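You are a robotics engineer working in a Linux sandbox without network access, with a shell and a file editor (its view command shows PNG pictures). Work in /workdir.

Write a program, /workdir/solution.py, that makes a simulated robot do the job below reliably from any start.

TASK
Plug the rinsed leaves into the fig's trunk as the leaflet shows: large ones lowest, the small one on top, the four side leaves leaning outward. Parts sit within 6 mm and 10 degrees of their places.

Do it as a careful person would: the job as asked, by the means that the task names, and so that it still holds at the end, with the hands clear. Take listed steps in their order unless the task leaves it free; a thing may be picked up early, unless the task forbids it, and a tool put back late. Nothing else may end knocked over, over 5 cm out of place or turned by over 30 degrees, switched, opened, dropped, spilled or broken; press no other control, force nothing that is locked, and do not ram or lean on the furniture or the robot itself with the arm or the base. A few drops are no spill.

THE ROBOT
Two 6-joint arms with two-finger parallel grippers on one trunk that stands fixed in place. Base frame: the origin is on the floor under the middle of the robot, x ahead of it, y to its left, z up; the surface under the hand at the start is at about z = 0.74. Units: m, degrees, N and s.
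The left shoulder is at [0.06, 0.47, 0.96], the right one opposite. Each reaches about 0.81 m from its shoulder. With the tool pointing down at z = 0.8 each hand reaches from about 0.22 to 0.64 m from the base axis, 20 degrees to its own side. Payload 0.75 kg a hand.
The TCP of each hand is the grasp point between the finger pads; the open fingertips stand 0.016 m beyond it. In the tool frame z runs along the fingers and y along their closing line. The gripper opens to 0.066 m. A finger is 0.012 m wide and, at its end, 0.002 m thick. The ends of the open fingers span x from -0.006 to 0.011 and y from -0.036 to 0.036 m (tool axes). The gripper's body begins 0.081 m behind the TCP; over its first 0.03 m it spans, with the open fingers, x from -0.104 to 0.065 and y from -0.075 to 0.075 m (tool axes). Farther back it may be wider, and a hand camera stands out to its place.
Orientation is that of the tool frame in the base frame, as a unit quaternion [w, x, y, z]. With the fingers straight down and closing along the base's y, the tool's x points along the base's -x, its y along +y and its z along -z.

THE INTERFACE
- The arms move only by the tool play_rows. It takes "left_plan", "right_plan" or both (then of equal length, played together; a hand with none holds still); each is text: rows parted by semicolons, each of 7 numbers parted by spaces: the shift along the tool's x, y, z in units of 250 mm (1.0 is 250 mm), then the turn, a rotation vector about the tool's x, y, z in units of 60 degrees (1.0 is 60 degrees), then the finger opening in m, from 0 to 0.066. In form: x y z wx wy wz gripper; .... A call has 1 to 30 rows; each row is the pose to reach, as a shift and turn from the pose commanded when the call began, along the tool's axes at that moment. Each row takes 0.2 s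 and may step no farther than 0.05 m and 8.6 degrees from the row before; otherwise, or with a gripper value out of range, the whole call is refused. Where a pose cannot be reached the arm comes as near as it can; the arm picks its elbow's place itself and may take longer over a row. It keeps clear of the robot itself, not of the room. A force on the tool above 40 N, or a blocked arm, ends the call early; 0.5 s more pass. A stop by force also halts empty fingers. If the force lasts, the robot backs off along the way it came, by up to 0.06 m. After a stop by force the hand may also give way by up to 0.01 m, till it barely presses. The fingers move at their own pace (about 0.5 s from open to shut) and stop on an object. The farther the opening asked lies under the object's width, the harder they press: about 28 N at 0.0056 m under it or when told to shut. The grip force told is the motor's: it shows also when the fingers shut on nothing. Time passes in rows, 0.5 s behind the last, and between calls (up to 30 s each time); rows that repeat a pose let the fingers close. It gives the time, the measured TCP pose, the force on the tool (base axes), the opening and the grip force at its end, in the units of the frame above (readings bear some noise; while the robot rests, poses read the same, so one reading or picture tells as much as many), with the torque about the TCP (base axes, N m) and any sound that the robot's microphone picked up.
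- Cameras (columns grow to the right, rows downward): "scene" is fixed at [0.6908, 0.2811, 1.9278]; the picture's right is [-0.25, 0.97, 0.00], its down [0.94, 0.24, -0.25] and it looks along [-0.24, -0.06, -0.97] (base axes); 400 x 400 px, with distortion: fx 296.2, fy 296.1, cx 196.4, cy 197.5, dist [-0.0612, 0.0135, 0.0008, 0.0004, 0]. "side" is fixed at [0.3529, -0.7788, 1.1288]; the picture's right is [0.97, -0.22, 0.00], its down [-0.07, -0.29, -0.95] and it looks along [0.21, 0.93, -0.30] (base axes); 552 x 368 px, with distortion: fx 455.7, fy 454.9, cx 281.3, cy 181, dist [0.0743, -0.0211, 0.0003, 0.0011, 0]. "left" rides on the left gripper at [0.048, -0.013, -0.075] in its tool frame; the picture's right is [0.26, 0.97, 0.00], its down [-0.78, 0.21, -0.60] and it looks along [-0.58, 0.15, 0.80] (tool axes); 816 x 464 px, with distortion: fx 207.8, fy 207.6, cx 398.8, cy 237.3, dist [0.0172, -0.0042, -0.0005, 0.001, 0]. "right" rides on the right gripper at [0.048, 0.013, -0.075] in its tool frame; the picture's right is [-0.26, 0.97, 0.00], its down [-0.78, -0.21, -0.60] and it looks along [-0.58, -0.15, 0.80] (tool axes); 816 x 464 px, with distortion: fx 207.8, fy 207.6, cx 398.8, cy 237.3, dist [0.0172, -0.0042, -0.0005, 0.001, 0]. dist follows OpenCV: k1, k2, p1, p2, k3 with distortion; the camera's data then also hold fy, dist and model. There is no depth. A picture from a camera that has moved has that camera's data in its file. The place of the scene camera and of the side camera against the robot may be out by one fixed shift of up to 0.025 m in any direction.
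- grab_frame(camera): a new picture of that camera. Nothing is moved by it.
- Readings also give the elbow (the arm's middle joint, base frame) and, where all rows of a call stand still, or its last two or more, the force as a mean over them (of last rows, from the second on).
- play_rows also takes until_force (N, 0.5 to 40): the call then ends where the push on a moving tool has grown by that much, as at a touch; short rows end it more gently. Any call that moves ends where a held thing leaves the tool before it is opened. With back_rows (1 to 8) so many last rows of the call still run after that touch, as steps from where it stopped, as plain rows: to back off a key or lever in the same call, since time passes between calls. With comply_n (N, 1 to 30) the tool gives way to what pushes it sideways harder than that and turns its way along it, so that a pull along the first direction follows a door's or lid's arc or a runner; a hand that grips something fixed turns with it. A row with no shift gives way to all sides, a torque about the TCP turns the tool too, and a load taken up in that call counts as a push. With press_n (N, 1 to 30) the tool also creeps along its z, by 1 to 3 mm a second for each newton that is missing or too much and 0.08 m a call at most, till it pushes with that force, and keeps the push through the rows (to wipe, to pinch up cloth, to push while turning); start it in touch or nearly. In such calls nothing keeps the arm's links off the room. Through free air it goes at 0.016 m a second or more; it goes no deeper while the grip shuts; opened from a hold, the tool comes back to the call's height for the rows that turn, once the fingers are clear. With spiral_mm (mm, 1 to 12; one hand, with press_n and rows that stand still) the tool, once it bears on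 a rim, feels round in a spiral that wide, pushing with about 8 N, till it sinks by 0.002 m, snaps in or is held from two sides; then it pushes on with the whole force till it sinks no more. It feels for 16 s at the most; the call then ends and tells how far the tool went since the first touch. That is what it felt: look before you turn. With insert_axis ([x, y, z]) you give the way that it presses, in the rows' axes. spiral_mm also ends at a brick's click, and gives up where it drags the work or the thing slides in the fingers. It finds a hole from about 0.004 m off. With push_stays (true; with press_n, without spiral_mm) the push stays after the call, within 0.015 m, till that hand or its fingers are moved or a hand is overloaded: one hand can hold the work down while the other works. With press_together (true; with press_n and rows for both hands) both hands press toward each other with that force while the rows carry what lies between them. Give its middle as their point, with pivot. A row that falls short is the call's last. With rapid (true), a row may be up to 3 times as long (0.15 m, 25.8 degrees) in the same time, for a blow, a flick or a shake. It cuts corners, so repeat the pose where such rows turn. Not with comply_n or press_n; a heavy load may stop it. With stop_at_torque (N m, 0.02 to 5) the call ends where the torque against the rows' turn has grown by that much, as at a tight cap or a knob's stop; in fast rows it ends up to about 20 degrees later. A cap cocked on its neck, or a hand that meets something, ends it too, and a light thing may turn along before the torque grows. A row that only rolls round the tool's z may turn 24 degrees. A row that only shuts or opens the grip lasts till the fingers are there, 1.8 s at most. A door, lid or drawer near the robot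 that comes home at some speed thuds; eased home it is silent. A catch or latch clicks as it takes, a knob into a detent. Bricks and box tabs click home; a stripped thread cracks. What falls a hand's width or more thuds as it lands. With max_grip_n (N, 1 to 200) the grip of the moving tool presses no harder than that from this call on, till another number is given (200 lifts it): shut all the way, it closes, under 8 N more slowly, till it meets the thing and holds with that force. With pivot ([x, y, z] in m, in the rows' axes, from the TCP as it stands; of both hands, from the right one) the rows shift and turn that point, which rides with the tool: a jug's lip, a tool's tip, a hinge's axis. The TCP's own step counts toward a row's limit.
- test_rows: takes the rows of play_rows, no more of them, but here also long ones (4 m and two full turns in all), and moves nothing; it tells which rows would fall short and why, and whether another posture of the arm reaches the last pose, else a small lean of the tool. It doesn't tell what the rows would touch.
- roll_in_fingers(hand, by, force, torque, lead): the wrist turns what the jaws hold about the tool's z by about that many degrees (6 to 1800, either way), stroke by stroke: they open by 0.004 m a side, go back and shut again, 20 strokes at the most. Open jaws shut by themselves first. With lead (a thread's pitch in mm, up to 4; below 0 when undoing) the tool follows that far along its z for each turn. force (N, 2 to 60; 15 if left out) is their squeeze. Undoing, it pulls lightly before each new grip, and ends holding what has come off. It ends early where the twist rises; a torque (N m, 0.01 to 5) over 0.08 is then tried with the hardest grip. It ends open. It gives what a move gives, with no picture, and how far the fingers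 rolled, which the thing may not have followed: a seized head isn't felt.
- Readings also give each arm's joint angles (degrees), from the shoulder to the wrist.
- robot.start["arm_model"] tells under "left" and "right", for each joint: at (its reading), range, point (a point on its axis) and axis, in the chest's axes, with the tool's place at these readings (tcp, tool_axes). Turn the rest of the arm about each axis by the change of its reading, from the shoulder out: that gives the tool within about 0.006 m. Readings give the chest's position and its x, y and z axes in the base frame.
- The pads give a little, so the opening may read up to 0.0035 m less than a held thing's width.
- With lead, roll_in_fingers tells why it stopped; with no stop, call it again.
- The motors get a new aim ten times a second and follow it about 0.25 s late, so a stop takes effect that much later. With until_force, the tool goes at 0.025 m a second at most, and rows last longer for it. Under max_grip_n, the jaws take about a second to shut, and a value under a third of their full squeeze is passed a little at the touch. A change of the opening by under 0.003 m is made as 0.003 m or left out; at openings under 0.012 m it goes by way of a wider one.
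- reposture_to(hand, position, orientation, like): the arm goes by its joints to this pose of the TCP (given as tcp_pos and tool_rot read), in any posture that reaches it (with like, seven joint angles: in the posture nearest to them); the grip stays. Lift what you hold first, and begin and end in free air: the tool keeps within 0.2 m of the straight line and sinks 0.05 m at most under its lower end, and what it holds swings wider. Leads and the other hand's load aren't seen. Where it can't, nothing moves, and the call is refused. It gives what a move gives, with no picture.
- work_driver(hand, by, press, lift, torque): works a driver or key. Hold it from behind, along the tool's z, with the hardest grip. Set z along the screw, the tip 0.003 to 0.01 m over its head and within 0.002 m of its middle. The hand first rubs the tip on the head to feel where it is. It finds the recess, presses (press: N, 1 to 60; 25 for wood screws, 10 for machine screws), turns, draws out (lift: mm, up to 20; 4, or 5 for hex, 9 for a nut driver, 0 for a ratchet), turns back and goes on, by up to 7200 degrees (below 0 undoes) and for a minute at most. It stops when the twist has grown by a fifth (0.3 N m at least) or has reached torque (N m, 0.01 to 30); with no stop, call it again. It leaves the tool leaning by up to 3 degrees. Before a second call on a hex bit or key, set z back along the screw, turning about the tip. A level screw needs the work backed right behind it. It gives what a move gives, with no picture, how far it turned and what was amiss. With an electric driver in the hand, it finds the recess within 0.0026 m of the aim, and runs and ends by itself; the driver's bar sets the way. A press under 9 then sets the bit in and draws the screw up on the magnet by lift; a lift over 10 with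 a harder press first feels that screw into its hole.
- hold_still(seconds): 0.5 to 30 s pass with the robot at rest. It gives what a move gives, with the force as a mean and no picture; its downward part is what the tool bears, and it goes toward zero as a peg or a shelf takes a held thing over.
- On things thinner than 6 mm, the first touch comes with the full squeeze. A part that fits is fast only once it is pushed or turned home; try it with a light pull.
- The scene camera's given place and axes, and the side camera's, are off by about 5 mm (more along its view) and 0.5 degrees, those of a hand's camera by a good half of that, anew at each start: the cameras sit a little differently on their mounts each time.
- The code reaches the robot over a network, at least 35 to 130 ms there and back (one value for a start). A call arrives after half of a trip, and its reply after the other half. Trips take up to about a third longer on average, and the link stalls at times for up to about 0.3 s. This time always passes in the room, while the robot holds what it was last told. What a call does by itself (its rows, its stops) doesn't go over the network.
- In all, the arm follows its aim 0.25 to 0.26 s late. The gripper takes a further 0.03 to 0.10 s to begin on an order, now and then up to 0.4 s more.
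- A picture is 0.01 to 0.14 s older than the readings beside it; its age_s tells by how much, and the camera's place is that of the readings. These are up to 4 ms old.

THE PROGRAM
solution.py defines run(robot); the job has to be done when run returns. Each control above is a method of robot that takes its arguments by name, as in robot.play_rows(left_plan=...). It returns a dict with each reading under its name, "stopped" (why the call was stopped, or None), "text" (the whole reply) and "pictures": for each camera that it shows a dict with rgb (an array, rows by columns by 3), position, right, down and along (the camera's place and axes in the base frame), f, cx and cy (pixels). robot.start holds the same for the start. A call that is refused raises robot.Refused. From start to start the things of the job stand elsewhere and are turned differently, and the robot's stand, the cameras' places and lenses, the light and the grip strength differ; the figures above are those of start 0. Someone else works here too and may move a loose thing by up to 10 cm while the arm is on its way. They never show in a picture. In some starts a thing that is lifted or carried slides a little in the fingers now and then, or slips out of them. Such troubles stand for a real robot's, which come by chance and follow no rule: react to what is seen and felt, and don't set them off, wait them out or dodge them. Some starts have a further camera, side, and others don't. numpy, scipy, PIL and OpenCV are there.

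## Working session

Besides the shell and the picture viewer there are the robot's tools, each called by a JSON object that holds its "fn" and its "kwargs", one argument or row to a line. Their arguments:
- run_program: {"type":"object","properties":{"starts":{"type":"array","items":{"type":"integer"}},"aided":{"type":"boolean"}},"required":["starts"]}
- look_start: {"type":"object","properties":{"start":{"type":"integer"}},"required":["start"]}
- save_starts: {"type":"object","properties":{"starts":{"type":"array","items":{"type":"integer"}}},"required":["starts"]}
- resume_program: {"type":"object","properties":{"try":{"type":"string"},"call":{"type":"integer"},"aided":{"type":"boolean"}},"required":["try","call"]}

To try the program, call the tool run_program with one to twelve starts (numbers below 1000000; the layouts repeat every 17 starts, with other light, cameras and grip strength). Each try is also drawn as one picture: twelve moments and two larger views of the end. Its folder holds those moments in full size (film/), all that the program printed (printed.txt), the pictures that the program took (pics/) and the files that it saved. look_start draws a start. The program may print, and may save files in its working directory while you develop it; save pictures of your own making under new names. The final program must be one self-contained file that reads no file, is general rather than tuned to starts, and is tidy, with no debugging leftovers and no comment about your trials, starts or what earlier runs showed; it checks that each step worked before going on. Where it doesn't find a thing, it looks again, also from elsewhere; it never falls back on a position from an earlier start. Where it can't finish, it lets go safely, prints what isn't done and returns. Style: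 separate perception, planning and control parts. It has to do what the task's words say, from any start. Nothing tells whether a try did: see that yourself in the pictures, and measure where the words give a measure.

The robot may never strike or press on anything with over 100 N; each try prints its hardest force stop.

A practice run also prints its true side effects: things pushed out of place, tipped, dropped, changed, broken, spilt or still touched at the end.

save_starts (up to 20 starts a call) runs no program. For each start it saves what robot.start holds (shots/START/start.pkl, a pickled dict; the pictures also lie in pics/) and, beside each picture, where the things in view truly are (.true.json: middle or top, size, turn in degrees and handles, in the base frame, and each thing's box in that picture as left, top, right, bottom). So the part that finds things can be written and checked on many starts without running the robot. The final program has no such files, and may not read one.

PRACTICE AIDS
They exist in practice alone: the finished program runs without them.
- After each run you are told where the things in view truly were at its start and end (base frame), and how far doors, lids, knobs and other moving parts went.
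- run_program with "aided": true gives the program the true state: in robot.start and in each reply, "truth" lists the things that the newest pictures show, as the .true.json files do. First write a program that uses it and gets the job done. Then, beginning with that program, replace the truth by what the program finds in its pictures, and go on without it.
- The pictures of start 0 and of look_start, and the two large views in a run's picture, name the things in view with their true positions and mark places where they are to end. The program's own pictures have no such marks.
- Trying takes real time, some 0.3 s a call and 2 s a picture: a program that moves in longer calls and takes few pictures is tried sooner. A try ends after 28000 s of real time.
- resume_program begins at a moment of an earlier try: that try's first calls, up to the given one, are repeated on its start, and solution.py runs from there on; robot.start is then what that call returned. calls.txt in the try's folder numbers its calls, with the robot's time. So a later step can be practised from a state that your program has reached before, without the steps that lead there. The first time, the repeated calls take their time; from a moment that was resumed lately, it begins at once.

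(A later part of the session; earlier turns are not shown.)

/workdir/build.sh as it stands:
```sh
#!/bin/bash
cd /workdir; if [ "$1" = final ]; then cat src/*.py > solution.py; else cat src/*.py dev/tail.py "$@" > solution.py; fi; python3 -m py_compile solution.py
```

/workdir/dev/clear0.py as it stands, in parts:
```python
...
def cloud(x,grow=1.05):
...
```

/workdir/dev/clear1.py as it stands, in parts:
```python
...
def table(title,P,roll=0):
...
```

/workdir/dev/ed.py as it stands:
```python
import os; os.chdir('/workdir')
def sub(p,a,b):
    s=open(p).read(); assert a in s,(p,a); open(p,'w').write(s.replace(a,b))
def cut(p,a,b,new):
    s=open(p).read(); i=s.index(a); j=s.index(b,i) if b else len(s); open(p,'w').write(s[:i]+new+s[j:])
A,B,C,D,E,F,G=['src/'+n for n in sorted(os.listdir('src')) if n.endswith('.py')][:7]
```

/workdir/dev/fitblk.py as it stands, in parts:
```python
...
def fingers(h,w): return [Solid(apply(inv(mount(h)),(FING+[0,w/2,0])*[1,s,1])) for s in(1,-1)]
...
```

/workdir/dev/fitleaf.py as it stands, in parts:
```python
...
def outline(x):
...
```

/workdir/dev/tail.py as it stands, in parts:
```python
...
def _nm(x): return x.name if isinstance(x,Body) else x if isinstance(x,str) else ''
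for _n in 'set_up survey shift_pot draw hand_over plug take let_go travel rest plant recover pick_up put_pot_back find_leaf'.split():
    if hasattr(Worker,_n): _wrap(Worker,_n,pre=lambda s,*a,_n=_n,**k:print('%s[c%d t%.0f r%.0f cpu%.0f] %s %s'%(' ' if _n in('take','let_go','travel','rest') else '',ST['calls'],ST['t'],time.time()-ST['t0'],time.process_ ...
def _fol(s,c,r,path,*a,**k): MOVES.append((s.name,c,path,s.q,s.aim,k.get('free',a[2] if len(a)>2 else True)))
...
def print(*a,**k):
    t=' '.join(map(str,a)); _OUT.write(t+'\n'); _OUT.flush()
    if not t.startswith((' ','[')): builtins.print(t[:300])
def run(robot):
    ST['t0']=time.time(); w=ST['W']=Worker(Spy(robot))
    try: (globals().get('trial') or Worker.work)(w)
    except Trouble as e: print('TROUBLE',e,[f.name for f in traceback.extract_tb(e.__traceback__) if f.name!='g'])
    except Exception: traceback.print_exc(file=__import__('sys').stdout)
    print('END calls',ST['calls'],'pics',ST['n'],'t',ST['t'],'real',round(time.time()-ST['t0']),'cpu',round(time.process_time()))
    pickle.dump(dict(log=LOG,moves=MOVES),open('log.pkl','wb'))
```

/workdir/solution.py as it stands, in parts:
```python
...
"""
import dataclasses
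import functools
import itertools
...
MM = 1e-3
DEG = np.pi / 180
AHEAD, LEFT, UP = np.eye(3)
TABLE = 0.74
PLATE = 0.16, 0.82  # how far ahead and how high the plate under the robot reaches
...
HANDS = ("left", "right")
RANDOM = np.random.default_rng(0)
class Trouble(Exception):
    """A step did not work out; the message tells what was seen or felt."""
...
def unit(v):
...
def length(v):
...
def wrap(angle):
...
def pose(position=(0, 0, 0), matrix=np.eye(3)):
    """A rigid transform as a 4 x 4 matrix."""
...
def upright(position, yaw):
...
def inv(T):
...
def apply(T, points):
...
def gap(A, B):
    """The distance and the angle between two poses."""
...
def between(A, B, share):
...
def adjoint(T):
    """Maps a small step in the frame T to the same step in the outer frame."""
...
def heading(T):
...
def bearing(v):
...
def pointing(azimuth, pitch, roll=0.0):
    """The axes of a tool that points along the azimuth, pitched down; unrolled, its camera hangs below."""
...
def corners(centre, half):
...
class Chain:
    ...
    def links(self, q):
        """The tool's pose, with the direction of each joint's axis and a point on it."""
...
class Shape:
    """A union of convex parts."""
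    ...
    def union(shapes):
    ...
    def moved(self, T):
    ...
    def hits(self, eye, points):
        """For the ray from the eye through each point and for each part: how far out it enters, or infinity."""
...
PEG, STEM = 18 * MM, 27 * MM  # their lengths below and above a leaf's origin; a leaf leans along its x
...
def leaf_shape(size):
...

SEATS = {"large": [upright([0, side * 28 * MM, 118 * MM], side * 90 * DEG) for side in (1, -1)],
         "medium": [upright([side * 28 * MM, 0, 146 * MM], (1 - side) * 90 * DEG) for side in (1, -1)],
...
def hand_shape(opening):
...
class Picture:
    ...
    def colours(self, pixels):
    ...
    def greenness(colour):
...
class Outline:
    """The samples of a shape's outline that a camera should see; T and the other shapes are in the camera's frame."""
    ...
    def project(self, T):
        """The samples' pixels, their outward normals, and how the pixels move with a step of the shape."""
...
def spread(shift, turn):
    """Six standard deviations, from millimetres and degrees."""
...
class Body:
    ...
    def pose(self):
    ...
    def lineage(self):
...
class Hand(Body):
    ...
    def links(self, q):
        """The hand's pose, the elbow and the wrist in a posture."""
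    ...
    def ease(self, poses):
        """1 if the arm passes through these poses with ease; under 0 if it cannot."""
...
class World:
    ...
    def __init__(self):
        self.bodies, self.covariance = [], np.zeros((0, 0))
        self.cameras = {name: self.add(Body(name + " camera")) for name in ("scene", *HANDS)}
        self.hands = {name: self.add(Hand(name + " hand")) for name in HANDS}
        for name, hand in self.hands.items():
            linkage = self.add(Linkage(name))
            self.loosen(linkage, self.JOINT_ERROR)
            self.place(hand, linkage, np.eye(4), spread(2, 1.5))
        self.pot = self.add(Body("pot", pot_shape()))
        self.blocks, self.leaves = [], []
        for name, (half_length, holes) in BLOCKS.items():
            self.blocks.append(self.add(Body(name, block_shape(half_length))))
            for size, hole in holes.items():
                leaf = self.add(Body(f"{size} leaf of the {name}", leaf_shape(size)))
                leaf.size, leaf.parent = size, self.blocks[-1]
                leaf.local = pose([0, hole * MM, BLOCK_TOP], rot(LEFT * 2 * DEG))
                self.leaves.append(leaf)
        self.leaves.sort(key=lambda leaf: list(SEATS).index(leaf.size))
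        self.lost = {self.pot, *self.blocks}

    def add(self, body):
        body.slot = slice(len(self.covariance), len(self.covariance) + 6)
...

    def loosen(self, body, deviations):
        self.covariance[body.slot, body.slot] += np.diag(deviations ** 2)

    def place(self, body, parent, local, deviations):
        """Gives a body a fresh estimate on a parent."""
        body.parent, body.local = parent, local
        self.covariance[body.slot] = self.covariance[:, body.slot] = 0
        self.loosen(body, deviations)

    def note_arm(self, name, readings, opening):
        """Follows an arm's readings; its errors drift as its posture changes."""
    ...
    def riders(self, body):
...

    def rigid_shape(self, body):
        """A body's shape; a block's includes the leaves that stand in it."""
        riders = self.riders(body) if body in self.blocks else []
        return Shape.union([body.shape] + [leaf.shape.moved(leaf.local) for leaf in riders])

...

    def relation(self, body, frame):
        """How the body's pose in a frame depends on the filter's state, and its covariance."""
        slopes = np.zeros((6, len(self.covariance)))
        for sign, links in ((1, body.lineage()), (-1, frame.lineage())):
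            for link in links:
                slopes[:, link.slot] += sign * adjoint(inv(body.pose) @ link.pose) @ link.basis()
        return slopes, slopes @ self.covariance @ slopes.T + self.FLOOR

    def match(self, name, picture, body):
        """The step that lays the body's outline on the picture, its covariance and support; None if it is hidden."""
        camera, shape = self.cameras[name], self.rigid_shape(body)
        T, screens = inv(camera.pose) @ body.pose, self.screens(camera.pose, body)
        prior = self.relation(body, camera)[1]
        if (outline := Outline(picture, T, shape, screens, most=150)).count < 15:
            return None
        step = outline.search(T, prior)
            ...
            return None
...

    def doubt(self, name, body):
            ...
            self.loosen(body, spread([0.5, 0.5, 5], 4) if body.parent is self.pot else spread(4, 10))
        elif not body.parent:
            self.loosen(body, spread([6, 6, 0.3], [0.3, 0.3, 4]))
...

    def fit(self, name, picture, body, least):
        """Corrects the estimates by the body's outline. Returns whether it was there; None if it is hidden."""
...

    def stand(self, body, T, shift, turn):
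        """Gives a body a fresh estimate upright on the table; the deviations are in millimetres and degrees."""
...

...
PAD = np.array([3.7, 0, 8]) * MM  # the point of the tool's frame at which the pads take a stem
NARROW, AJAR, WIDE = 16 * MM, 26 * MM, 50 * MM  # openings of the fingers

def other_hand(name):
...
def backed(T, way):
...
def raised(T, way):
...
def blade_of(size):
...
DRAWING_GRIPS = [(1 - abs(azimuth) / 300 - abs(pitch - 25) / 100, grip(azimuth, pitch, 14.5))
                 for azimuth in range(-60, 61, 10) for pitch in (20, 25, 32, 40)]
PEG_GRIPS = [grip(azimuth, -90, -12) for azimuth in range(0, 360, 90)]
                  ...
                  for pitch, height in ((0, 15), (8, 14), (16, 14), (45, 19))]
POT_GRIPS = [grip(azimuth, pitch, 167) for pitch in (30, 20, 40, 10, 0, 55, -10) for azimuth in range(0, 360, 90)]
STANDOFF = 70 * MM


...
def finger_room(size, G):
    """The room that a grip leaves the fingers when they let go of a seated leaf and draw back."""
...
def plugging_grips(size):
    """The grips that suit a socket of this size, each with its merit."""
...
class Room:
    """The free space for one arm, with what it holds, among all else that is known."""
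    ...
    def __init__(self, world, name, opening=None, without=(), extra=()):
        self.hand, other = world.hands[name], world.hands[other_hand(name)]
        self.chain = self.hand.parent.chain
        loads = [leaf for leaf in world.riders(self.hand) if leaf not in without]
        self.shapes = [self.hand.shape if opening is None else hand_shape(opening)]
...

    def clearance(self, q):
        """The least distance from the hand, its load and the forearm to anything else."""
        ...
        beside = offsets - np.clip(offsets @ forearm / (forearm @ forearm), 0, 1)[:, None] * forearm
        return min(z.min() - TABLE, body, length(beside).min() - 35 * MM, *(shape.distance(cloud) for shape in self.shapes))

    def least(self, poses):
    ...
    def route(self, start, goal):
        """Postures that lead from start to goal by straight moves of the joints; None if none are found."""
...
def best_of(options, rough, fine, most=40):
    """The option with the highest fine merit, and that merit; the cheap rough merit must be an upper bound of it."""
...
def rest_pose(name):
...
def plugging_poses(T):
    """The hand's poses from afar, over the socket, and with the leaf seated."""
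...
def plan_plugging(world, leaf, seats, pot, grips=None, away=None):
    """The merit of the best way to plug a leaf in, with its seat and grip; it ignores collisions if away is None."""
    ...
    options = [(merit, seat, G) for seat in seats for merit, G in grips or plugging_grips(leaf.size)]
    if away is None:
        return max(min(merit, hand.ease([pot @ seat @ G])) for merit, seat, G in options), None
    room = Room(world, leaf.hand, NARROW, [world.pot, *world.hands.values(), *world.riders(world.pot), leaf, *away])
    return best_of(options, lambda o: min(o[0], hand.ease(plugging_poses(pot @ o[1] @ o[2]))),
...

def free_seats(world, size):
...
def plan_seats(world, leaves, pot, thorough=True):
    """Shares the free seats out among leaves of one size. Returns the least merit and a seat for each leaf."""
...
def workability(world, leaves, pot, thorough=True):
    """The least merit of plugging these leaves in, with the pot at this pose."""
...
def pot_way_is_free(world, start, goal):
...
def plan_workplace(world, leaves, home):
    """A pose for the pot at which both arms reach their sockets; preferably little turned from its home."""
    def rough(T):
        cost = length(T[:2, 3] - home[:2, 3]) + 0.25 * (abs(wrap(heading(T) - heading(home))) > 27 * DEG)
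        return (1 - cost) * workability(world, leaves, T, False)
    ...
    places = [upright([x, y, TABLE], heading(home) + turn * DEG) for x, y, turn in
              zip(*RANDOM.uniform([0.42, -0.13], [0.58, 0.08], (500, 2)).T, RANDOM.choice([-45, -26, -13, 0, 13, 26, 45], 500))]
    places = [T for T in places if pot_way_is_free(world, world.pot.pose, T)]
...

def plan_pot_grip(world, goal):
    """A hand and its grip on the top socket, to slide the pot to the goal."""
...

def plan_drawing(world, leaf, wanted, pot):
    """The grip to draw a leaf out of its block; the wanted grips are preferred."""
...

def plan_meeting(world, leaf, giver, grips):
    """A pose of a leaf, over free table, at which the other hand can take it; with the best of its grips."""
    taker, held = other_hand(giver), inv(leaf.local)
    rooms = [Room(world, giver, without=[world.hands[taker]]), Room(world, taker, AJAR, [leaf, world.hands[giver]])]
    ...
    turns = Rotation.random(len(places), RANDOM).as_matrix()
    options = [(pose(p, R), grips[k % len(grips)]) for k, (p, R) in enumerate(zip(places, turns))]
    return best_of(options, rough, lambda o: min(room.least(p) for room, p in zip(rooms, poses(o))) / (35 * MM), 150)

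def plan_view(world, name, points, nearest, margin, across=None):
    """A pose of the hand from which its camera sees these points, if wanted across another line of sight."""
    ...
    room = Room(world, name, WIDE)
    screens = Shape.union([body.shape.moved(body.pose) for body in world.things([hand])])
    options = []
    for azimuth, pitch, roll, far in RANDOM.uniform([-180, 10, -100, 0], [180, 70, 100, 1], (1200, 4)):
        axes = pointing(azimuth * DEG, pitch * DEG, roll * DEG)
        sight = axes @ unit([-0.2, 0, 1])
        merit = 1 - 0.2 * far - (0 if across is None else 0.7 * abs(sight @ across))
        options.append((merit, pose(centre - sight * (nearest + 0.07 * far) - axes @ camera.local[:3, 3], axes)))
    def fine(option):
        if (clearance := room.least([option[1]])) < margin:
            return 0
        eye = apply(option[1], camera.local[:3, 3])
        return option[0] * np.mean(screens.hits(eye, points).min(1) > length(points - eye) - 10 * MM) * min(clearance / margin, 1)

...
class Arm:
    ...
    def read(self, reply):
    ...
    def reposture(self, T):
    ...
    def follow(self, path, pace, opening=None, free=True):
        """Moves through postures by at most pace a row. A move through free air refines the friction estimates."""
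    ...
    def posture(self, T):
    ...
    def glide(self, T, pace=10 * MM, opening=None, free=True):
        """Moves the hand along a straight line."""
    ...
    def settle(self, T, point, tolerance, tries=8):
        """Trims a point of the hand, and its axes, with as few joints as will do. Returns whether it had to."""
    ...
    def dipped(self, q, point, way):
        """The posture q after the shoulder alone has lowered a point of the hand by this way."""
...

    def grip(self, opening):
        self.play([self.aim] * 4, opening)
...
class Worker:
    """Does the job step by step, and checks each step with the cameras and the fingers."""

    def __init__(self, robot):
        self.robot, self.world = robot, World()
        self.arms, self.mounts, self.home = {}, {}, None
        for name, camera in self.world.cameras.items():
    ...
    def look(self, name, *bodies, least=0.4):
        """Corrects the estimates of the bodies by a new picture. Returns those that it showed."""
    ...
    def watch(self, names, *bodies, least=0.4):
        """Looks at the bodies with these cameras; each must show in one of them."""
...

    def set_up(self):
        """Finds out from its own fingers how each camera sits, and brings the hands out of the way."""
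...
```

```bash
cd /workdir; python3 - <<'EE'
exec(open('dev/ed.py').read())
sub(B,'''SEATS = {''','''LYING = {"large": [(0.57, 0, -0.82), (-0.53, 0.57, 0.63)],  # up, in a fallen leaf's frame: on its back, and arched
         "medium": [(0.78, 0, -0.63), (-0.69, 0.57, 0.45)],
         "small": [(0.97, 0, -0.24), (-0.84, 0.5, 0.21)]}


def lying_poses(size):
    """The poses in which a leaf comes to rest about the origin of a table."""
    poses = []
    for up in unit(sorted({(x, side * y, z) for x, y, z in LYING[size] for side in (1, -1)})):
        ahead = unit(np.cross(LEFT, up))
        axes = np.array([ahead, np.cross(up, ahead), up])
        points = leaf_shape(size).cloud @ axes.T
        poses.append(pose(-np.r_[points[:, :2].mean(0), points[:, 2].min()], axes))
    return poses


SEATS = {''')

sub(D,'''    def loosen(self, body, deviations):
        self.covariance[body.slot, body.slot] += np.diag(deviations ** 2)

    def place(self, body, parent, local, deviations):''','''    def loosen(self, body, deviations, frame=np.eye(4)):
        """Makes a body's estimate less certain; the deviations apply in a frame that is given in the body's own."""
        self.covariance[body.slot, body.slot] += adjoint(frame) @ np.diag(deviations ** 2) @ adjoint(frame).T

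    def place(self, body, parent, local, deviations, frame=np.eye(4)):''')
sub(D,'''        self.loosen(body, deviations)

    def note_arm''','''        self.loosen(body, deviations, frame)

    def note_arm''')
cut(D,'    def rigid_shape','    def relation','''    def holder(self, leaf):
        return next((name for name, hand in self.hands.items() if leaf.parent is hand), None)

    def seat_of(self, leaf):
        return min(SEATS[leaf.size], key=lambda seat: gap(seat, inv(self.pot.pose) @ leaf.pose)[1])

    def is_seated(self, leaf):
        shift, turn = gap(self.seat_of(leaf), leaf.local)
        return leaf.parent is self.pot and shift < 3.5 * MM and turn < 8 * DEG

    def lose(self, leaf):
        self.place(leaf, None, leaf.pose, spread(50, 30))
        self.lost.add(leaf)

    def things(self, without=()):
        return [b for b in self.bodies if b.shape and b not in without and not self.lost.intersection(b.lineage())]

    def scenery(self, frame, bodies):
        return Shape.union([body.shape.moved(inv(frame) @ body.pose) for body in bodies])

    def ensemble(self, name, body):
        """A body with the leaves that a camera takes as part of it. From near, the pot's leaves wobble too much."""
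        return [body] + (self.riders(body) if body in self.blocks or name == "scene" else [])

''')
sub(D,'''        camera, shape = self.cameras[name], self.rigid_shape(body)
        T, screens = inv(camera.pose) @ body.pose, self.screens(camera.pose, body)
        prior = self.relation(body, camera)[1]
''','''        camera, parts = self.cameras[name], self.ensemble(name, body)
        shape, screens = self.scenery(body.pose, parts), self.scenery(camera.pose, self.things(parts))
        T, prior = inv(camera.pose) @ body.pose, self.relation(body, camera)[1]
''')
cut(D,'    def stand(self',None,'''    def stand(self, body, T, shift, turn, rest=np.eye(4)):
        """Gives a body a fresh estimate at rest on the table; the deviations are in millimetres and degrees."""
        rise, tilt = (4, 7) if body in self.leaves else (0.5, 0.3)
        self.place(body, None, upright([*T[:2, 3], TABLE], heading(T)) @ rest,
                   spread([shift, shift, rise], [tilt, tilt, turn]), inv(rest))

    def seek(self, name, picture, body, centre, reach):
        """Searches the table about a centre for a body that may be turned any way. Returns whether it was found."""
        view, last = inv(self.cameras[name].pose), body.pose
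        shape, centre = self.scenery(last, self.ensemble(name, body)), [*centre[:2], TABLE]
        pitch = 2 * length(apply(view, centre)) / picture.focal[0]
        grid = np.mgrid[-reach[0]:reach[0]:pitch, -reach[1]:reach[1]:pitch, 0:1].reshape(3, -1).T
        guesses, checked = [], []
        for rest in lying_poses(body.size) if body in self.leaves else [np.eye(4)]:
            for T in (upright(centre, yaw * DEG) for yaw in range(0, 360, 10)):
                if (outline := Outline(picture, view @ T @ rest, shape, most=60)).count >= 15:
                    seen = apply(view @ T @ rest, outline.points) + (grid @ view[:3, :3].T)[:, None]
                    scores = outline.scores(seen, outline.project(view @ T @ rest)[1], 2.5) - 0.1 * length(grid)
                    guesses += [(scores[k], pose(grid[k]) @ T, rest) for k in np.argsort(-scores)[:12]]
        for _, T, rest in sorted(guesses, key=lambda guess: -guess[0]):
            if len(checked) < 8 and not any(r is rest and np.less(gap(T, t), (25 * MM, 25 * DEG)).all() for _, t, r in checked):
                self.stand(body, T, 12, 8, rest)
                checked.append(((self.match(name, picture, body) or [0])[-1], T, rest))
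        if checked:
            _, T, rest = max(checked, key=lambda entry: entry[0])
            self.stand(body, T, 25, 10, rest)
            if self.fit(name, picture, body, 0.62 if body in self.leaves else 0.52):
                self.lost.discard(body)
                return True
        self.place(body, None, last, spread(50, 30))
        self.lost.add(body)
        return False

    def strays(self, name, picture):
        """The places on the table at which a picture shows green that no known thing explains, the greenest first."""
        view = self.cameras[name].pose
        points = np.mgrid[PLATE[0]:self.limit:5 * MM, -0.55:0.55:5 * MM, 0:1][..., 0].T + UP * (TABLE + 15 * MM)
        seen = apply(inv(view), points)
        pixels = picture.pixels(seen)
        green = np.all((pixels > 0) & (pixels < picture.size), -1) & (seen[..., 2] > 50 * MM)
        green &= picture.greenness(picture.colours(pixels)) > 0.015
        green[green] = np.isinf(self.scenery(view, self.things()).hits(np.zeros(3), seen[green]).min(1))
        density = cv2.GaussianBlur(green.astype(float), (0, 0), 3)
        peaks = (density == cv2.dilate(density, np.ones((15, 15)))) & (density > 0.15)
        return list(points[peaks][np.argsort(-density[peaks])])
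''')
sub(D,'''        self.lost = {self.pot, *self.blocks}
''','''        self.lost = {self.pot, *self.blocks}
        self.limit = np.inf  # how far ahead the hands may go; the leaflet stands beyond
''')
sub(D,'''        elif not body.parent:''','''        elif not body.parent:''')

# ---- planning
sub(E,"NARROW, AJAR, WIDE = 16 * MM, 26 * MM, 50 * MM","NARROW, AJAR, WIDE = 16 * MM, 26 * MM, 58 * MM")
sub(E,'''POT_GRIPS =''','''PICKING_GRIPS = {"stem": [grip(azimuth, pitch, 14.5, roll) for azimuth in range(0, 360, 15) for pitch in (0, 20, 40)
                          for roll in (0, 180)],
                 "peg": PEG_GRIPS + [grip(azimuth, pitch, -11, roll) for azimuth in range(0, 360, 90)
                                     for pitch in (-65, -40, -15, 0) for roll in (0, 180)]}
POT_GRIPS =''')
sub(E,'''STANDOFF = 70 * MM
''','''POT_PUSHES = [backed(pose([-38 * MM, 0, height * MM], pointing(0, pitch * DEG, roll * DEG)), 16 * MM)
              for height in (32, 42) for pitch, roll in ((25, 0), (30, 0), (36, 0), (44, 0), (45, 180), (55, 180))]
STANDOFF = 70 * MM
''')
sub(E,"        self.chain = self.hand.parent.chain\n","        self.chain, self.limit = self.hand.parent.chain, world.limit\n")
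sub(E,"return min(z.min() - TABLE, body, length(beside).min() - 35 * MM, *(shape.distance(cloud) for shape in self.shapes))",
"""return min(z.min() - TABLE, self.limit - x.max(), body, length(beside).min() - 35 * MM,
                   *(shape.distance(cloud) for shape in self.shapes))""")
sub(E,'''    if away is None:
        return max(min(merit, hand.ease([pot @ seat @ G])) for merit, seat, G in options), None
''','''    if away is None:
        return max((min(merit, hand.ease([pot @ seat @ G])) for merit, seat, G in options), default=-1), None
''')
sub(E,"0.25 * (abs(wrap(heading(T) - heading(home))) > 27 * DEG)","0.4 * (abs(wrap(heading(T) - heading(home))) > 25 * DEG)")
sub(E,"[-45, -26, -13, 0, 13, 26, 45]","[-45, -22, -11, 0, 11, 22, 45]")
cut(E,'def plan_pot_grip','def plan_drawing','''def plan_escort(world, grips, frames, opening):
    """A free hand and one of the grips, to go along with the pot through these frames."""
    pot, hands = world.pot, world.hands
    crown = apply(pot.pose, pot.shape.cloud[pot.shape.cloud[:, 2] > 82 * MM])
    crown = crown[crown[:, 2] < TABLE + 150 * MM]
    rooms = {name: (Room(world, name, opening, [pot, *hands.values()], [crown]),
                    Room(world, name, opening, [pot, *hands.values(), *world.riders(pot)]))
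             for name in HANDS if not world.riders(hands[name])}

    def poses(G):
        return [backed(frames[0] @ G, STANDOFF), *(T @ G for T in frames), backed(frames[-1] @ G, STANDOFF)]

    return best_of(itertools.product(rooms, grips), lambda o: hands[o[0]].ease(poses(o[1])),
                   lambda o: min(rooms[o[0]][0].least(poses(o[1])[:2]), rooms[o[0]][1].least(poses(o[1]))) / (10 * MM))


def plan_pot_grip(world, goal):
    """A hand and its grip on the top socket, to carry the pot to the goal."""
    return plan_escort(world, POT_GRIPS, [between(world.pot.pose, goal, share) for share in np.linspace(0, 1, 5)], AJAR)


def plan_push(world, way):
    """A hand and its pose against the pot's wall, to push the pot by this way."""
    frames = [upright(world.pot.pose[:3, 3] + way * share, bearing(way)) for share in np.linspace(0, 1, 4)]
    merit, option = plan_escort(world, POT_PUSHES, frames, WIDE)
    return merit, option and (option[0], frames[0] @ option[1])


''')
cut(E,'def plan_meeting','''    taker, held''','''def plan_picking(world, leaf):
    """A hand and its grip for a fallen leaf: the stem for the hand that will plug it in, else the peg."""
    T, hands = leaf.pose, world.hands
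    rooms = {name: Room(world, name, NARROW + 4 * MM, [leaf, *hands.values()], [apply(T, blade_of(leaf.size))]) for name in HANDS}
    options = [(name, G) for name in HANDS for G in PICKING_GRIPS["stem" if name == leaf.hand else "peg"]]

    def poses(G):
        return [backed(T @ G, STANDOFF), backed(T @ G, 30 * MM), T @ G, raised(T @ G, 50 * MM)]

    return best_of(options, lambda o: hands[o[0]].ease(poses(o[1])) * (1 - 0.5 * abs((T @ o[1])[2, 1])),
                   lambda o: rooms[o[0]].least(poses(o[1])[:3]) / (6 * MM), len(options))


def plan_laying(world, leaf):
    """A pose of the hand in which its leaf lies on a free part of the table, or hangs as low over it as can be."""
    name = world.holder(leaf)
    room, rests = Room(world, name), lying_poses(leaf.size)
    options = [upright([x, y, TABLE + rise], yaw) @ rests[k % len(rests)] @ inv(leaf.local) for k, (x, y, rise, yaw)
               in enumerate(RANDOM.uniform([0.25, -0.3, 4 * MM, -np.pi], [0.4, 0.3, 40 * MM, np.pi], (1500, 4)))]
    return best_of(options, lambda T: room.hand.ease([T, raised(T, STANDOFF)]) * (1 + 10 * (TABLE - (T @ leaf.local)[2, 3])),
                   lambda T: room.least([T, raised(T, STANDOFF)]) / (3 * MM), 500)


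def sharing(leaf, grips):
    """Those of the grips that leave room for the hand that holds the leaf."""
    holder, taker = hand_shape(NARROW), hand_shape(NARROW + 4 * MM)
    return [G for G in grips if all(holder.distance(apply(leaf.local @ backed(G, way), taker.cloud)) > 2 * MM
                                    for way in (0, 30 * MM))]


def plan_meeting(world, leaf, giver, grips):
    """A pose of a leaf, over free table, at which the other hand can take it; with the best of its grips."""
''')
sub(E,"    options = [(pose(p, R), grips[k % len(grips)]) for k, (p, R) in enumerate(zip(places, turns))]","    options = [(pose(p, R), G) for p, R, G in zip(places, turns, itertools.cycle(grips))]")
sub(E,"def plan_view(world, name, points, nearest, margin, across=None):","def plan_view(world, name, points, nearest, pitches=(10, 70), across=np.zeros(3)):")
sub(E,"screens = Shape.union([body.shape.moved(body.pose) for body in world.things([hand])])","screens = world.scenery(np.eye(4), world.things([hand]))")
sub(E,"RANDOM.uniform([-180, 10, -100, 0], [180, 70, 100, 1]","RANDOM.uniform([-180, pitches[0], -100, 0], [180, pitches[1], 100, 1]")
sub(E,"(0 if across is None else 0.7 * abs(sight @ across))","0.7 * abs(sight @ across)")
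sub(E,"if (clearance := room.least([option[1]])) < margin:","if room.least([option[1]]) < 23 * MM:")
sub(E," * min(clearance / margin, 1)","")

# ---- work
cut(G,'    def set_up(self)',None,'''    def view(self, name, points, nearest, **wishes):
        """Brings an empty hand to where its camera sees these points. Returns whether there is such a place."""
        if self.world.riders(self.world.hands[name]) or (T := plan_view(self.world, name, points, nearest, **wishes)) is None:
            return False
        path = Room(self.world, name, WIDE).route(self.arms[name].q, self.arms[name].posture(T))
        if path:
            self.arms[name].follow(path, 30 * MM, WIDE)
        return bool(path)

    def set_up(self):
        """Finds out from its own fingers how each camera sits, and brings the hands out of the way."""
        for name, arm in self.arms.items():
            for opening in (WIDE, NARROW):
                arm.grip(opening)
                self.look(name, arm.hand, least=0.5)
        waiting = list(HANDS)
        for shift in np.array([[0, 0, 0], [0, 0, 0], [0, 0, 50], [40, 0, 0], [40, 0, 80]]) * MM:
            for name in list(waiting):
                with contextlib.suppress(Trouble):
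                    self.arms[name].reposture(pose(shift) @ rest_pose(name))
                    waiting.remove(name)
        if waiting:
            raise Trouble(f"the {waiting[0]} arm cannot take up its working posture")

    def survey(self):
        """Checks that the pot and the blocks are where they were, and seeks them where they are not."""
        world, picture = self.world, self.picture("scene")
        bodies = [world.pot] + [block for block in world.blocks if block not in world.lost or world.riders(block)]
        if missing := [body for body in bodies if body in world.lost or world.fit("scene", picture, body, 0.55) is False]:
            if any([self.rest(name) for name in HANDS]):
                picture = self.picture("scene")
        for body in missing:
            if body not in world.lost and world.fit("scene", picture, body, 0.55):
                continue
            if not world.seek("scene", picture, body, [0.5, 0], [0.27, 0.5]) and (body is world.pot or world.riders(body)):
                self.search(body, [])
        if self.home is None:
            self.home, world.limit = world.pot.pose, max(body.pose[0, 3] for body in bodies) + 0.13
            middle = np.mean([block.pose[1, 3] for block in world.blocks])
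            for leaf in world.leaves:
                leaf.hand = "left" if leaf.parent.pose[1, 3] > middle else "right"

    def search(self, body, spots):
        """Seeks a lost thing with the hand cameras: first at these spots, then all over the table."""
        world = self.world
        nearest = 0.19 if body in world.leaves else 0.36
        for x, y, *_ in spots[:3] + list(itertools.product((0.45, 0.28, 0.6), (0, 0.2, -0.2, 0.38, -0.38))):
            spot = np.array([x, y, TABLE + 15 * MM])
            for name in HANDS if y > 0 else HANDS[::-1]:
                if self.view(name, corners(spot, [30 * MM, 30 * MM, 0]), nearest, pitches=(45, 85)):
                    picture = self.picture(name)
                    centres, reach = (world.strays(name, picture)[:2], 0.04) if body in world.leaves else ([spot], 0.13)
                    if any(world.seek(name, picture, body, centre, [reach, reach]) for centre in centres):
                        return
                    self.rest(name)
                    break
        raise Trouble(f"the {body.name} is nowhere to be seen")

    # ---------------------------------------------------------------- moving

    def travel(self, name, T, opening=None):
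        """Moves a hand through free air; the other hand makes way if it has to."""
        arm, other = self.arms[name], other_hand(name)
        goal = arm.posture(T)
        for last_try in (False, True):
            room = Room(self.world, name, opening)
            path = room.route(arm.q, goal) if room.clearance(goal) > (MM if last_try else 12 * MM) else None
            if path:
                return arm.follow(path, 30 * MM, opening)
            if not last_try and not self.world.riders(self.world.hands[other]):
                self.rest(other)
        raise Trouble(f"there is no free way for the {name} arm")

    def rest(self, name):
        """Brings a hand out of the way. Returns whether it had to move."""
        arm = self.arms[name]
        if np.less(gap(arm.hand.pose, rest_pose(name)), (40 * MM, 15 * DEG)).all():
            return False
        path = Room(self.world, name).route(arm.q, arm.posture(rest_pose(name)))
        if not path:
            raise Trouble(f"there is no free way back for the {name} arm")
        arm.follow(path, 30 * MM)
        return True

    def take(self, name, body, G, opening, cameras, landmark):
        """Brings the fingers round a body at the grip G, guided by pictures of a landmark, and shuts them."""
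        arm = self.arms[name]
        self.travel(name, backed(body.pose @ G, STANDOFF), opening)
        for way in (35 * MM, 16 * MM, 0):
            self.watch(cameras, landmark, least=0.5 if way > 20 * MM else 0.4)
            arm.glide(backed(body.pose @ G, way))
            arm.settle(backed(body.pose @ G, way), PAD, spread(2, 2.5))
        for _ in range(3):
            self.watch(cameras, landmark, least=0.3)
            if not arm.settle(body.pose @ G, PAD, spread(1.3, 1.8)):
                break
        arm.grip(0)
        if not arm.holds():
            self.let_go(name, opening, STANDOFF)
            if body in self.world.leaves and not self.world.holder(body) and not self.look(name, body, least=0.5):
                self.world.lose(body)
            raise Trouble(f"the {name} hand missed the {body.name}")
        self.world.place(body, arm.hand, inv(arm.hand.pose) @ body.pose, spread(1.5, 3))

    def let_go(self, name, opening, way):
        arm = self.arms[name]
        T = arm.hand.pose
        arm.grip(opening)
        arm.glide(backed(T, way / 2), 6 * MM)
        arm.glide(backed(T, way))

    def withdraw(self, name):
        """Gets a hand out of wherever a failed step has left it."""
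        world, arm = self.world, self.arms[name]
        for leaf in world.riders(arm.hand):
            if not arm.holds():
                world.lose(leaf)
        if not world.riders(arm.hand) and arm.asked < NARROW:
            arm.grip(NARROW)
        room, T = Room(world, name), arm.hand.pose
        if room.least([T]) < 15 * MM:
            ways = [[backed(T, way * MM) for way in (8, 20, 35, 60)], [raised(T, way * MM) for way in (8, 20, 30, 45)],
                    [raised(T, 20 * MM), *(backed(raised(T, 30 * MM), way * MM) for way in (0, 20, 60))]]
            ways = [way for way in ways if arm.hand.ease(way) > 0]
            for goal in max(ways, key=lambda way: sum(min(room.least([T]), 10 * MM) for T in way), default=[])[1::2]:
                arm.glide(goal, 6 * MM, free=False)
        self.rest(name)
        arm.reposture(rest_pose(name))

    def recover(self):
        for name in sorted(HANDS, key=lambda name: len(self.world.riders(self.world.hands[name]))) * 2:
            with contextlib.suppress(Trouble):
                self.withdraw(name)

    # ---------------------------------------------------------------- the steps of the job

    def shift_pot(self, leaves):
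        """Lifts the pot a little by its top socket, and sets it down where the arms reach the leaves' sockets."""
        world, pot = self.world, self.world.pot
        if (present := workability(world, leaves, pot.pose)) > 0.45:
            return
        merit, goal = plan_workplace(world, leaves, self.home)
        if merit <= max(present, 0):
            return
        _, (name, G) = plan_pot_grip(world, goal)
        arm = self.arms[name]
        self.take(name, pot, G, AJAR + 10 * MM, [name], pot)
        start, goal = arm.hand.pose, goal @ inv(pot.local)
        try:
            for rise in np.arange(16, 44, 4) * MM:
                arm.glide(raised(start, rise), free=False)
                if arm.hand.pose[2, 3] > start[2, 3] + 2 * MM:
                    break
            arm.glide(raised(goal, rise), 8 * MM, free=False)
            arm.glide(raised(arm.hand.pose, start[2, 3] - arm.hand.pose[2, 3] - 2 * MM), 4 * MM, free=False)
        finally:
            world.stand(pot, pot.pose, 6, 4)
            self.let_go(name, AJAR + 10 * MM, STANDOFF)
        self.watch([name], pot, least=0.5)

    def draw(self, leaf, seats):
        """Draws a leaf out of its block, if it can with a grip that serves for plugging it in."""
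        world, name, arm, block, hole = self.world, leaf.hand, self.arms[leaf.hand], leaf.parent, leaf.local
        wanted = [option for option in plugging_grips(leaf.size)
                  if plan_plugging(world, leaf, seats, world.pot.pose, [option])[0] > 0.7]
        merit, option = plan_drawing(world, leaf, wanted, world.pot.pose)
        if merit <= 0:
            return self.pick_up(leaf)
        self.take(name, leaf, option[1], NARROW + 4 * MM, [name], block)
        start = arm.hand.pose
        arm.glide(raised(start, PEG + 15 * MM), 5 * MM)
        if not self.look(name, leaf, block, least=0.5) and arm.holds():
            arm.glide(start, 4 * MM, free=False)
            world.place(leaf, block, hole, spread(0, 0))
            world.stand(block, block.pose, 8, 8)
            self.let_go(name, NARROW + 4 * MM, STANDOFF)
            raise Trouble(f"the {leaf.name} did not come out of its hole")

    def pick_up(self, leaf):
        """Picks a leaf up from wherever it lies."""
        world = self.world
        if leaf in world.lost:
            self.search(leaf, world.strays("scene", self.picture("scene")))
        merit, option = plan_picking(world, leaf)
        if merit <= 0:
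            if not leaf.parent:
                world.lose(leaf)
            raise Trouble(f"the {leaf.name} lies out of reach")
        name, G = option
        try:
            self.take(name, leaf, G, NARROW + 4 * MM, [name], leaf)
        finally:
            if not leaf.parent:
                world.lose(leaf)
        self.arms[name].glide(raised(self.arms[name].hand.pose, 50 * MM), 6 * MM)
        world.loosen(leaf, spread(2, 8))
        self.watch([name], leaf)

    def hand_over(self, leaf, grips):
        """Passes a leaf to the other hand, which takes it with one of these grips."""
        giver = self.world.holder(leaf)
        merit, option = plan_meeting(self.world, leaf, giver, grips)
        if merit <= 0:
            raise Trouble(f"there is no room to pass the {leaf.name} from hand to hand")
        self.travel(giver, option[0] @ inv(leaf.local))
        self.take(other_hand(giver), leaf, option[1], NARROW + 2 * MM, HANDS, leaf)
        self.let_go(giver, NARROW + 4 * MM, STANDOFF)
        self.watch(HANDS, leaf)

    def regrip(self, leaf, seats):
        """Passes a leaf to and fro until the hand that is to plug it in has a grip that serves. Returns the seat."""
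        world, pot = self.world, self.world.pot
        for _ in range(5):
            if world.holder(leaf) != leaf.hand:
                wanted = [(merit, G) for merit, G in plugging_grips(leaf.size) if sharing(leaf, [G])]
                merit, option = plan_plugging(world, leaf, seats, pot.pose, wanted, []) if wanted else (0, None)
                self.hand_over(leaf, [option[2]] if merit > 0 else sharing(leaf, [G for _, G in DRAWING_GRIPS]))
                continue
            merit, option = plan_plugging(world, leaf, seats, pot.pose, [(1, inv(leaf.local))], [])
            if merit > 0.2 and finger_room(leaf.size, inv(leaf.local)) > 1.2 * MM:
                return option[1]
            self.hand_over(leaf, sharing(leaf, PEG_GRIPS))
        raise Trouble(f"no grip on the {leaf.name} serves for plugging it in")

    def line_up(self, leaf, seat):
        """Carries a leaf over its socket and has the other hand watch. Returns the cameras that see the socket."""
        world, pot, name, helper = self.world, self.world.pot, leaf.hand, other_hand(leaf.hand)
        self.travel(name, plugging_poses(pot.pose @ seat @ inv(leaf.local))[0])
        for way, rise in ((25 * MM, 12 * MM), (0, 8 * MM)):
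            self.watch([name], pot, least=0.5)
            self.look(name, leaf)
            self.arms[name].glide(backed(raised(pot.pose @ seat @ inv(leaf.local), PEG + rise), way))
        mouth = apply(pot.pose @ seat, corners([0, 0, 4 * MM], [3 * MM, 3 * MM, 10 * MM]))
        across = unit(mouth.mean(0) - world.cameras[name].pose[:3, 3])
        return [name, helper] if self.view(helper, mouth, 0.12, across=across) else [name]

    def enter(self, leaf, seat, cameras):
        """Dips the peg into the socket's mouth; after a miss it aims off by a share of the miss."""
        world, pot, arm = self.world, self.world.pot, self.arms[leaf.hand]

        def tip():
            return apply(inv(pot.pose @ seat) @ leaf.pose, -UP * PEG)

        bias = np.zeros(3)
        for _ in range(10):
            for _ in range(3):
                self.watch(cameras, pot, leaf)
                point, aim = apply(leaf.local, -UP * PEG), pot.pose @ seat @ pose(bias + UP * PEG) @ inv(leaf.local)
                poised = arm.dipped(arm.posture(aim), point, -np.clip(tip()[2], 3 * MM, 4.5 * MM))
                if not arm.settle(arm.hand.links(poised)[0], point, spread([0.75, 0.75, 2.5], 3)):
                    break
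            arm.follow([arm.dipped(arm.q, point, tip()[2] + 7 * MM)], 3 * MM, free=False)
            world.loosen(pot, spread([1, 1, 0.1], 0.4))
            world.loosen(leaf, spread(0.4, 1.5))
            self.watch(cameras, pot, leaf)
            if tip()[2] < -1.5 * MM and length(tip()[:2]) < 2.5 * MM:
                return
            bias = np.clip(0.7 * bias - 0.5 * tip(), -1.5 * MM, 1.5 * MM) * [1, 1, 0]
            arm.follow([arm.dipped(arm.q, point, tip()[2] - 5 * MM)], 5 * MM, free=False)
        raise Trouble(f"the peg of the {leaf.name} does not find its socket")

    def push_home(self, leaf, seat, cameras):
        """Pushes a peg that has entered its socket all the way down, lets go, and looks how the leaf sits."""
        world, pot, arm = self.world, self.world.pot, self.arms[leaf.hand]
        goal = pot.pose @ seat @ inv(leaf.local)
        for push in (3, 8, 14, 22):
            arm.glide(raised(goal, -push * MM), 3 * MM, free=False)
            if arm.hand.pose[2, 3] < goal[2, 3] + 1.2 * MM:
                break
        arm.glide(arm.hand.pose)
        world.place(leaf, pot, seat, spread([0.4, 0.4, 3], 3))
        world.stand(pot, pot.pose, 2, 2)
        self.let_go(leaf.hand, NARROW, STANDOFF)
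        if not [name for name in cameras if leaf in self.look(name, pot, leaf, least=0.5)]:
            self.inspect([leaf])

    def inspect(self, leaves):
        """Looks at leaves on the trunk from up to three places each; one that shows from none of them has fallen."""
        world, pot = self.world, self.world.pot
        for leaf in leaves:
            points = apply(leaf.pose, leaf.shape.cloud[::40])
            for name in (leaf.hand, other_hand(leaf.hand), leaf.hand):
                if self.view(name, points, 0.18) and leaf in self.look(name, pot, leaf, least=0.5):
                    break
            else:
                if not self.look("scene", leaf, least=0.5):
                    world.lose(leaf)

    def plant(self, leaf):
        """Does what is still needed to get a leaf into its socket."""
        world, pot = self.world, self.world.pot
        if leaf.parent is pot:
            seat = world.seat_of(leaf)
            merit, option = plan_plugging(world, leaf, [seat], pot.pose, away=[])
            if merit <= 0:
                raise Trouble(f"the {leaf.name} sits badly and is out of reach")
            self.take(leaf.hand, leaf, option[2], NARROW, [leaf.hand], pot)
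            return self.push_home(leaf, seat, [leaf.hand])
        waiting = [other for other in world.leaves if other.parent is not pot]
        self.shift_pot(waiting)
        group = [other for other in waiting if other.size == leaf.size]
        seats = free_seats(world, leaf.size) if len(group) == 1 else plan_seats(world, group, pot.pose)[1][:1]
        if leaf.parent in world.blocks:
            self.draw(leaf, seats)
        elif not leaf.parent:
            self.pick_up(leaf)
        seat = self.regrip(leaf, seats)
        cameras = self.line_up(leaf, seat)
        self.enter(leaf, seat, cameras)
        self.push_home(leaf, seat, cameras)

    def put_pot_back(self):
        """Pushes the pot toward its first place, cradled between the tips of the open fingers."""
        world, pot = self.world, self.world.pot
        way = (self.home[:3, 3] - pot.pose[:3, 3]) * [1, 1, 0]
        way -= unit(way) * 20 * MM
        merit, option = plan_push(world, way) if pot_way_is_free(world, pot.pose, pose(way) @ pot.pose) else (0, None)
        if merit <= 0:
            raise Trouble("there is no room to push the pot back")
        name, held = option[0], inv(pot.pose) @ option[1]
        arm = self.arms[name]
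        self.travel(name, backed(pot.pose @ held, STANDOFF), WIDE)
        for distance in (30 * MM, 8 * MM):
            self.watch([name], pot, least=0.5)
            arm.glide(backed(pot.pose @ held, distance))
        start = arm.hand.pose
        try:
            arm.glide(pose(way) @ pot.pose @ held, 5 * MM, free=False)
        finally:
            world.stand(pot, pose(arm.hand.pose[:3, 3] - start[:3, 3] - unit(way) * 8 * MM) @ pot.pose, 6, 8)
        arm.glide(backed(arm.hand.pose, STANDOFF))
        self.watch([name], pot, least=0.5)

    def undone(self):
        return [leaf for leaf in self.world.leaves if not self.world.is_seated(leaf)]

    def pot_is_back(self):
        return self.home is None or length((self.world.pot.pose - self.home)[:2, 3]) < 40 * MM

    def advance(self):
        """Does the next step of the job. Returns whether nothing was left to do."""
        self.survey()
        if leaves := self.undone():
            self.plant(next(filter(self.world.holder, leaves), leaves[0]))
        elif not self.pot_is_back():
            self.put_pot_back()
        else:
            for name in HANDS:
                self.rest(name)
            seen = self.look("scene", *self.world.leaves, least=0.5)
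            self.inspect([leaf for leaf in self.world.leaves if leaf not in seen])
            return not self.undone()
        return False

    def leave(self):
        """Lays down whatever is still in a hand, and brings the hands clear."""
        world = self.world
        for leaf in filter(world.holder, world.leaves):
            name = world.holder(leaf)
            with contextlib.suppress(Trouble):
                merit, T = plan_laying(world, leaf)
                if merit > 0:
                    self.travel(name, raised(T, STANDOFF))
                    self.arms[name].glide(T)
            world.place(leaf, None, leaf.pose, spread(10, 20))
            with contextlib.suppress(Trouble):
                self.arms[name].grip(AJAR)
        self.recover()

    def work(self):
        self.set_up()
        for _ in range(self.MOST_STEPS):
            try:
                if self.advance():
                    break
            except Trouble as trouble:
                print(f"Trying again: {trouble}.")
                self.recover()
        self.leave()


def run(robot):
    worker = Worker(robot)
    try:
        worker.work()
    except Trouble as trouble:
        print(f"Giving up: {trouble}.")
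    for leaf in worker.undone():
        print(f"Not done: the {leaf.name} is not plugged in.")
    if not worker.pot_is_back():
        print("Not done: the pot is not back at its place.")
''')
sub(G,'''and the fingers."""

''','''and the fingers."""

    MOST_STEPS = 20

''')
sub(A,"import dataclasses\n","import contextlib\nimport dataclasses\n")
sub(F,'''    def grip(self''','''    def holds(self):
        return self.asked == 0 and 2.5 * MM < self.opening < 14 * MM

    def grip(self''')
p='dev/tail.py'
sub(p,"'set_up survey shift_pot draw hand_over plug take let_go travel rest plant recover pick_up put_pot_back find_leaf'","'set_up survey shift_pot draw hand_over line_up enter push_home inspect search take let_go travel view rest withdraw plant recover pick_up put_pot_back leave'")
sub(p,"('take','let_go','travel','rest')","('take','let_go','travel','rest','view','withdraw')")
sub(p,"    print('END calls'","    print('undone',[l.name for l in w.undone()],'back',w.pot_is_back(),'END calls'")
sub(p,"    if not t.startswith((' ','[')): builtins.print(t[:300])","    if not t.startswith((' ','[')): builtins.print(('#%d '%ST['n'])+t[:600])")
EE
./build.sh; python3 -m pyflakes solution.py 2>/dev/null | head; python3 tmp/t4.py 0 1 2 3 4 5 6 7 8 9 10 11 12 13 14 15 16 | cut -c1-100
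```

```text
[ 14.25 -19.57 139.12 -91.89 -72.75  61.99]
large [(105, 0, 0.61), (112, 0, 0.97), (112, 8, 0.98), (112, 16, 0.95), (120, 0, 0.96), (120, 8, 0.9
medium [(135, 0, 0.82), (135, 8, 0.73), (142, 0, 0.99), (142, 8, 0.99), (150, 0, 0.96), (150, 8, 0.9
small [(98, 45, 0.83), (105, 45, 1.0), (112, 45, 0.98)]
0 home [ 0.59 -0.05] 5 -> 0.74 [ 0.43 -0.02] 22 2.3 right (0, 10) 1 | l l 1.0 (-150, 0) 0.74 (-40, 2
1 home [ 0.58 -0.07] 14 -> 0.83 [ 0.43 -0.08] 22 2.4 right (0, 10) 1 | l l 1.0 (135, 0) 0.93 (-20, 2
2 home [ 0.59 -0.04] 11 -> 0.84 [ 0.45 -0.01] 22 1.8 right (0, 10) 1 | l l 1.0 (-150, 0) 1.0 (0, 25)
3 home [ 0.61 -0.04] -26 -> 0.86 [0.49 0.01] -11 3.3 left (180, 10) 1 | l l 1.0 (-120, 0) 1.0 (0, 25
4 home [ 0.6  -0.07] -34 -> 0.83 [ 0.45 -0.06] 0 2.8 right (-90, 10) 1 | l l 1.0 (-120, 0) 1.0 (0, 2
5 home [ 0.62 -0.1 ] 0 -> 0.81 [ 0.44 -0.07] -22 2.5 right (0, 10) 1 | l l 1.0 (-150, 0) 1.0 (0, 25)
6 home [ 0.58 -0.03] 24 -> 0.92 [ 0.52 -0.03] 22 2.5 left (-90, 10) 1 | l l 1.0 (135, 0) 1.0 (0, 25)
7 home [ 0.61 -0.1 ] -23 -> 0.83 [ 0.45 -0.06] -11 3.6 right (-90, 10) 1 | l l 1.0 (-150, 0) 1.0 (0,
8 home [ 0.62 -0.05] -32 -> 0.83 [ 0.47 -0.05] 0 2.6 right (-90, 10) 1 | l l 1.0 (-150, 0) 1.0 (0, 2
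9 home [ 0.6  -0.07] -19 -> 0.85 [ 0.46 -0.04] -11 3.6 right (-90, 10) 1 | l l 1.0 (-150, 0) 0.97 (-
10 home [ 0.6  -0.08] -35 -> 0.85 [ 0.48 -0.02] 0 2.7 right (-90, 10) 1 | l l 1.0 (-150, 0) 1.0 (0, 
11 home [ 0.58 -0.02] -15 -> 0.83 [ 0.43 -0.08] -11 1.5 left (180, 10) 1 | l l 1.0 (-120, 0) 1.0 (0,
12 home [ 0.63 -0.09] 29 -> 0.85 [ 0.51 -0.07] 22 1.5 right (0, 10) 1 | l l 0.99 (142, 0) 1.0 (0, 25
13 home [ 0.64 -0.08] -7 -> 0.81 [ 0.47 -0.04] -22 2.5 right (0, 20) 0.97 | l l 1.0 (-120, 0) 1.0 (0
14 home [ 0.61 -0.09] -24 -> 0.81 [ 0.44 -0.08] 0 2.5 right (-90, 10) 1 | l l 1.0 (-150, 0) 0.85 (-3
15 home [ 0.61 -0.07] -28 -> 0.83 [ 0.45 -0.04] 0 2.1 right (-90, 10) 1 | l l 1.0 (-120, 0) 0.85 (-3
16 home [ 0.6  -0.08] -27 -> 0.85 [ 0.46 -0.05] 0 3.1 right (-90, 10) 1 | l l 1.0 (-150, 0) 1.0 (0, 
```

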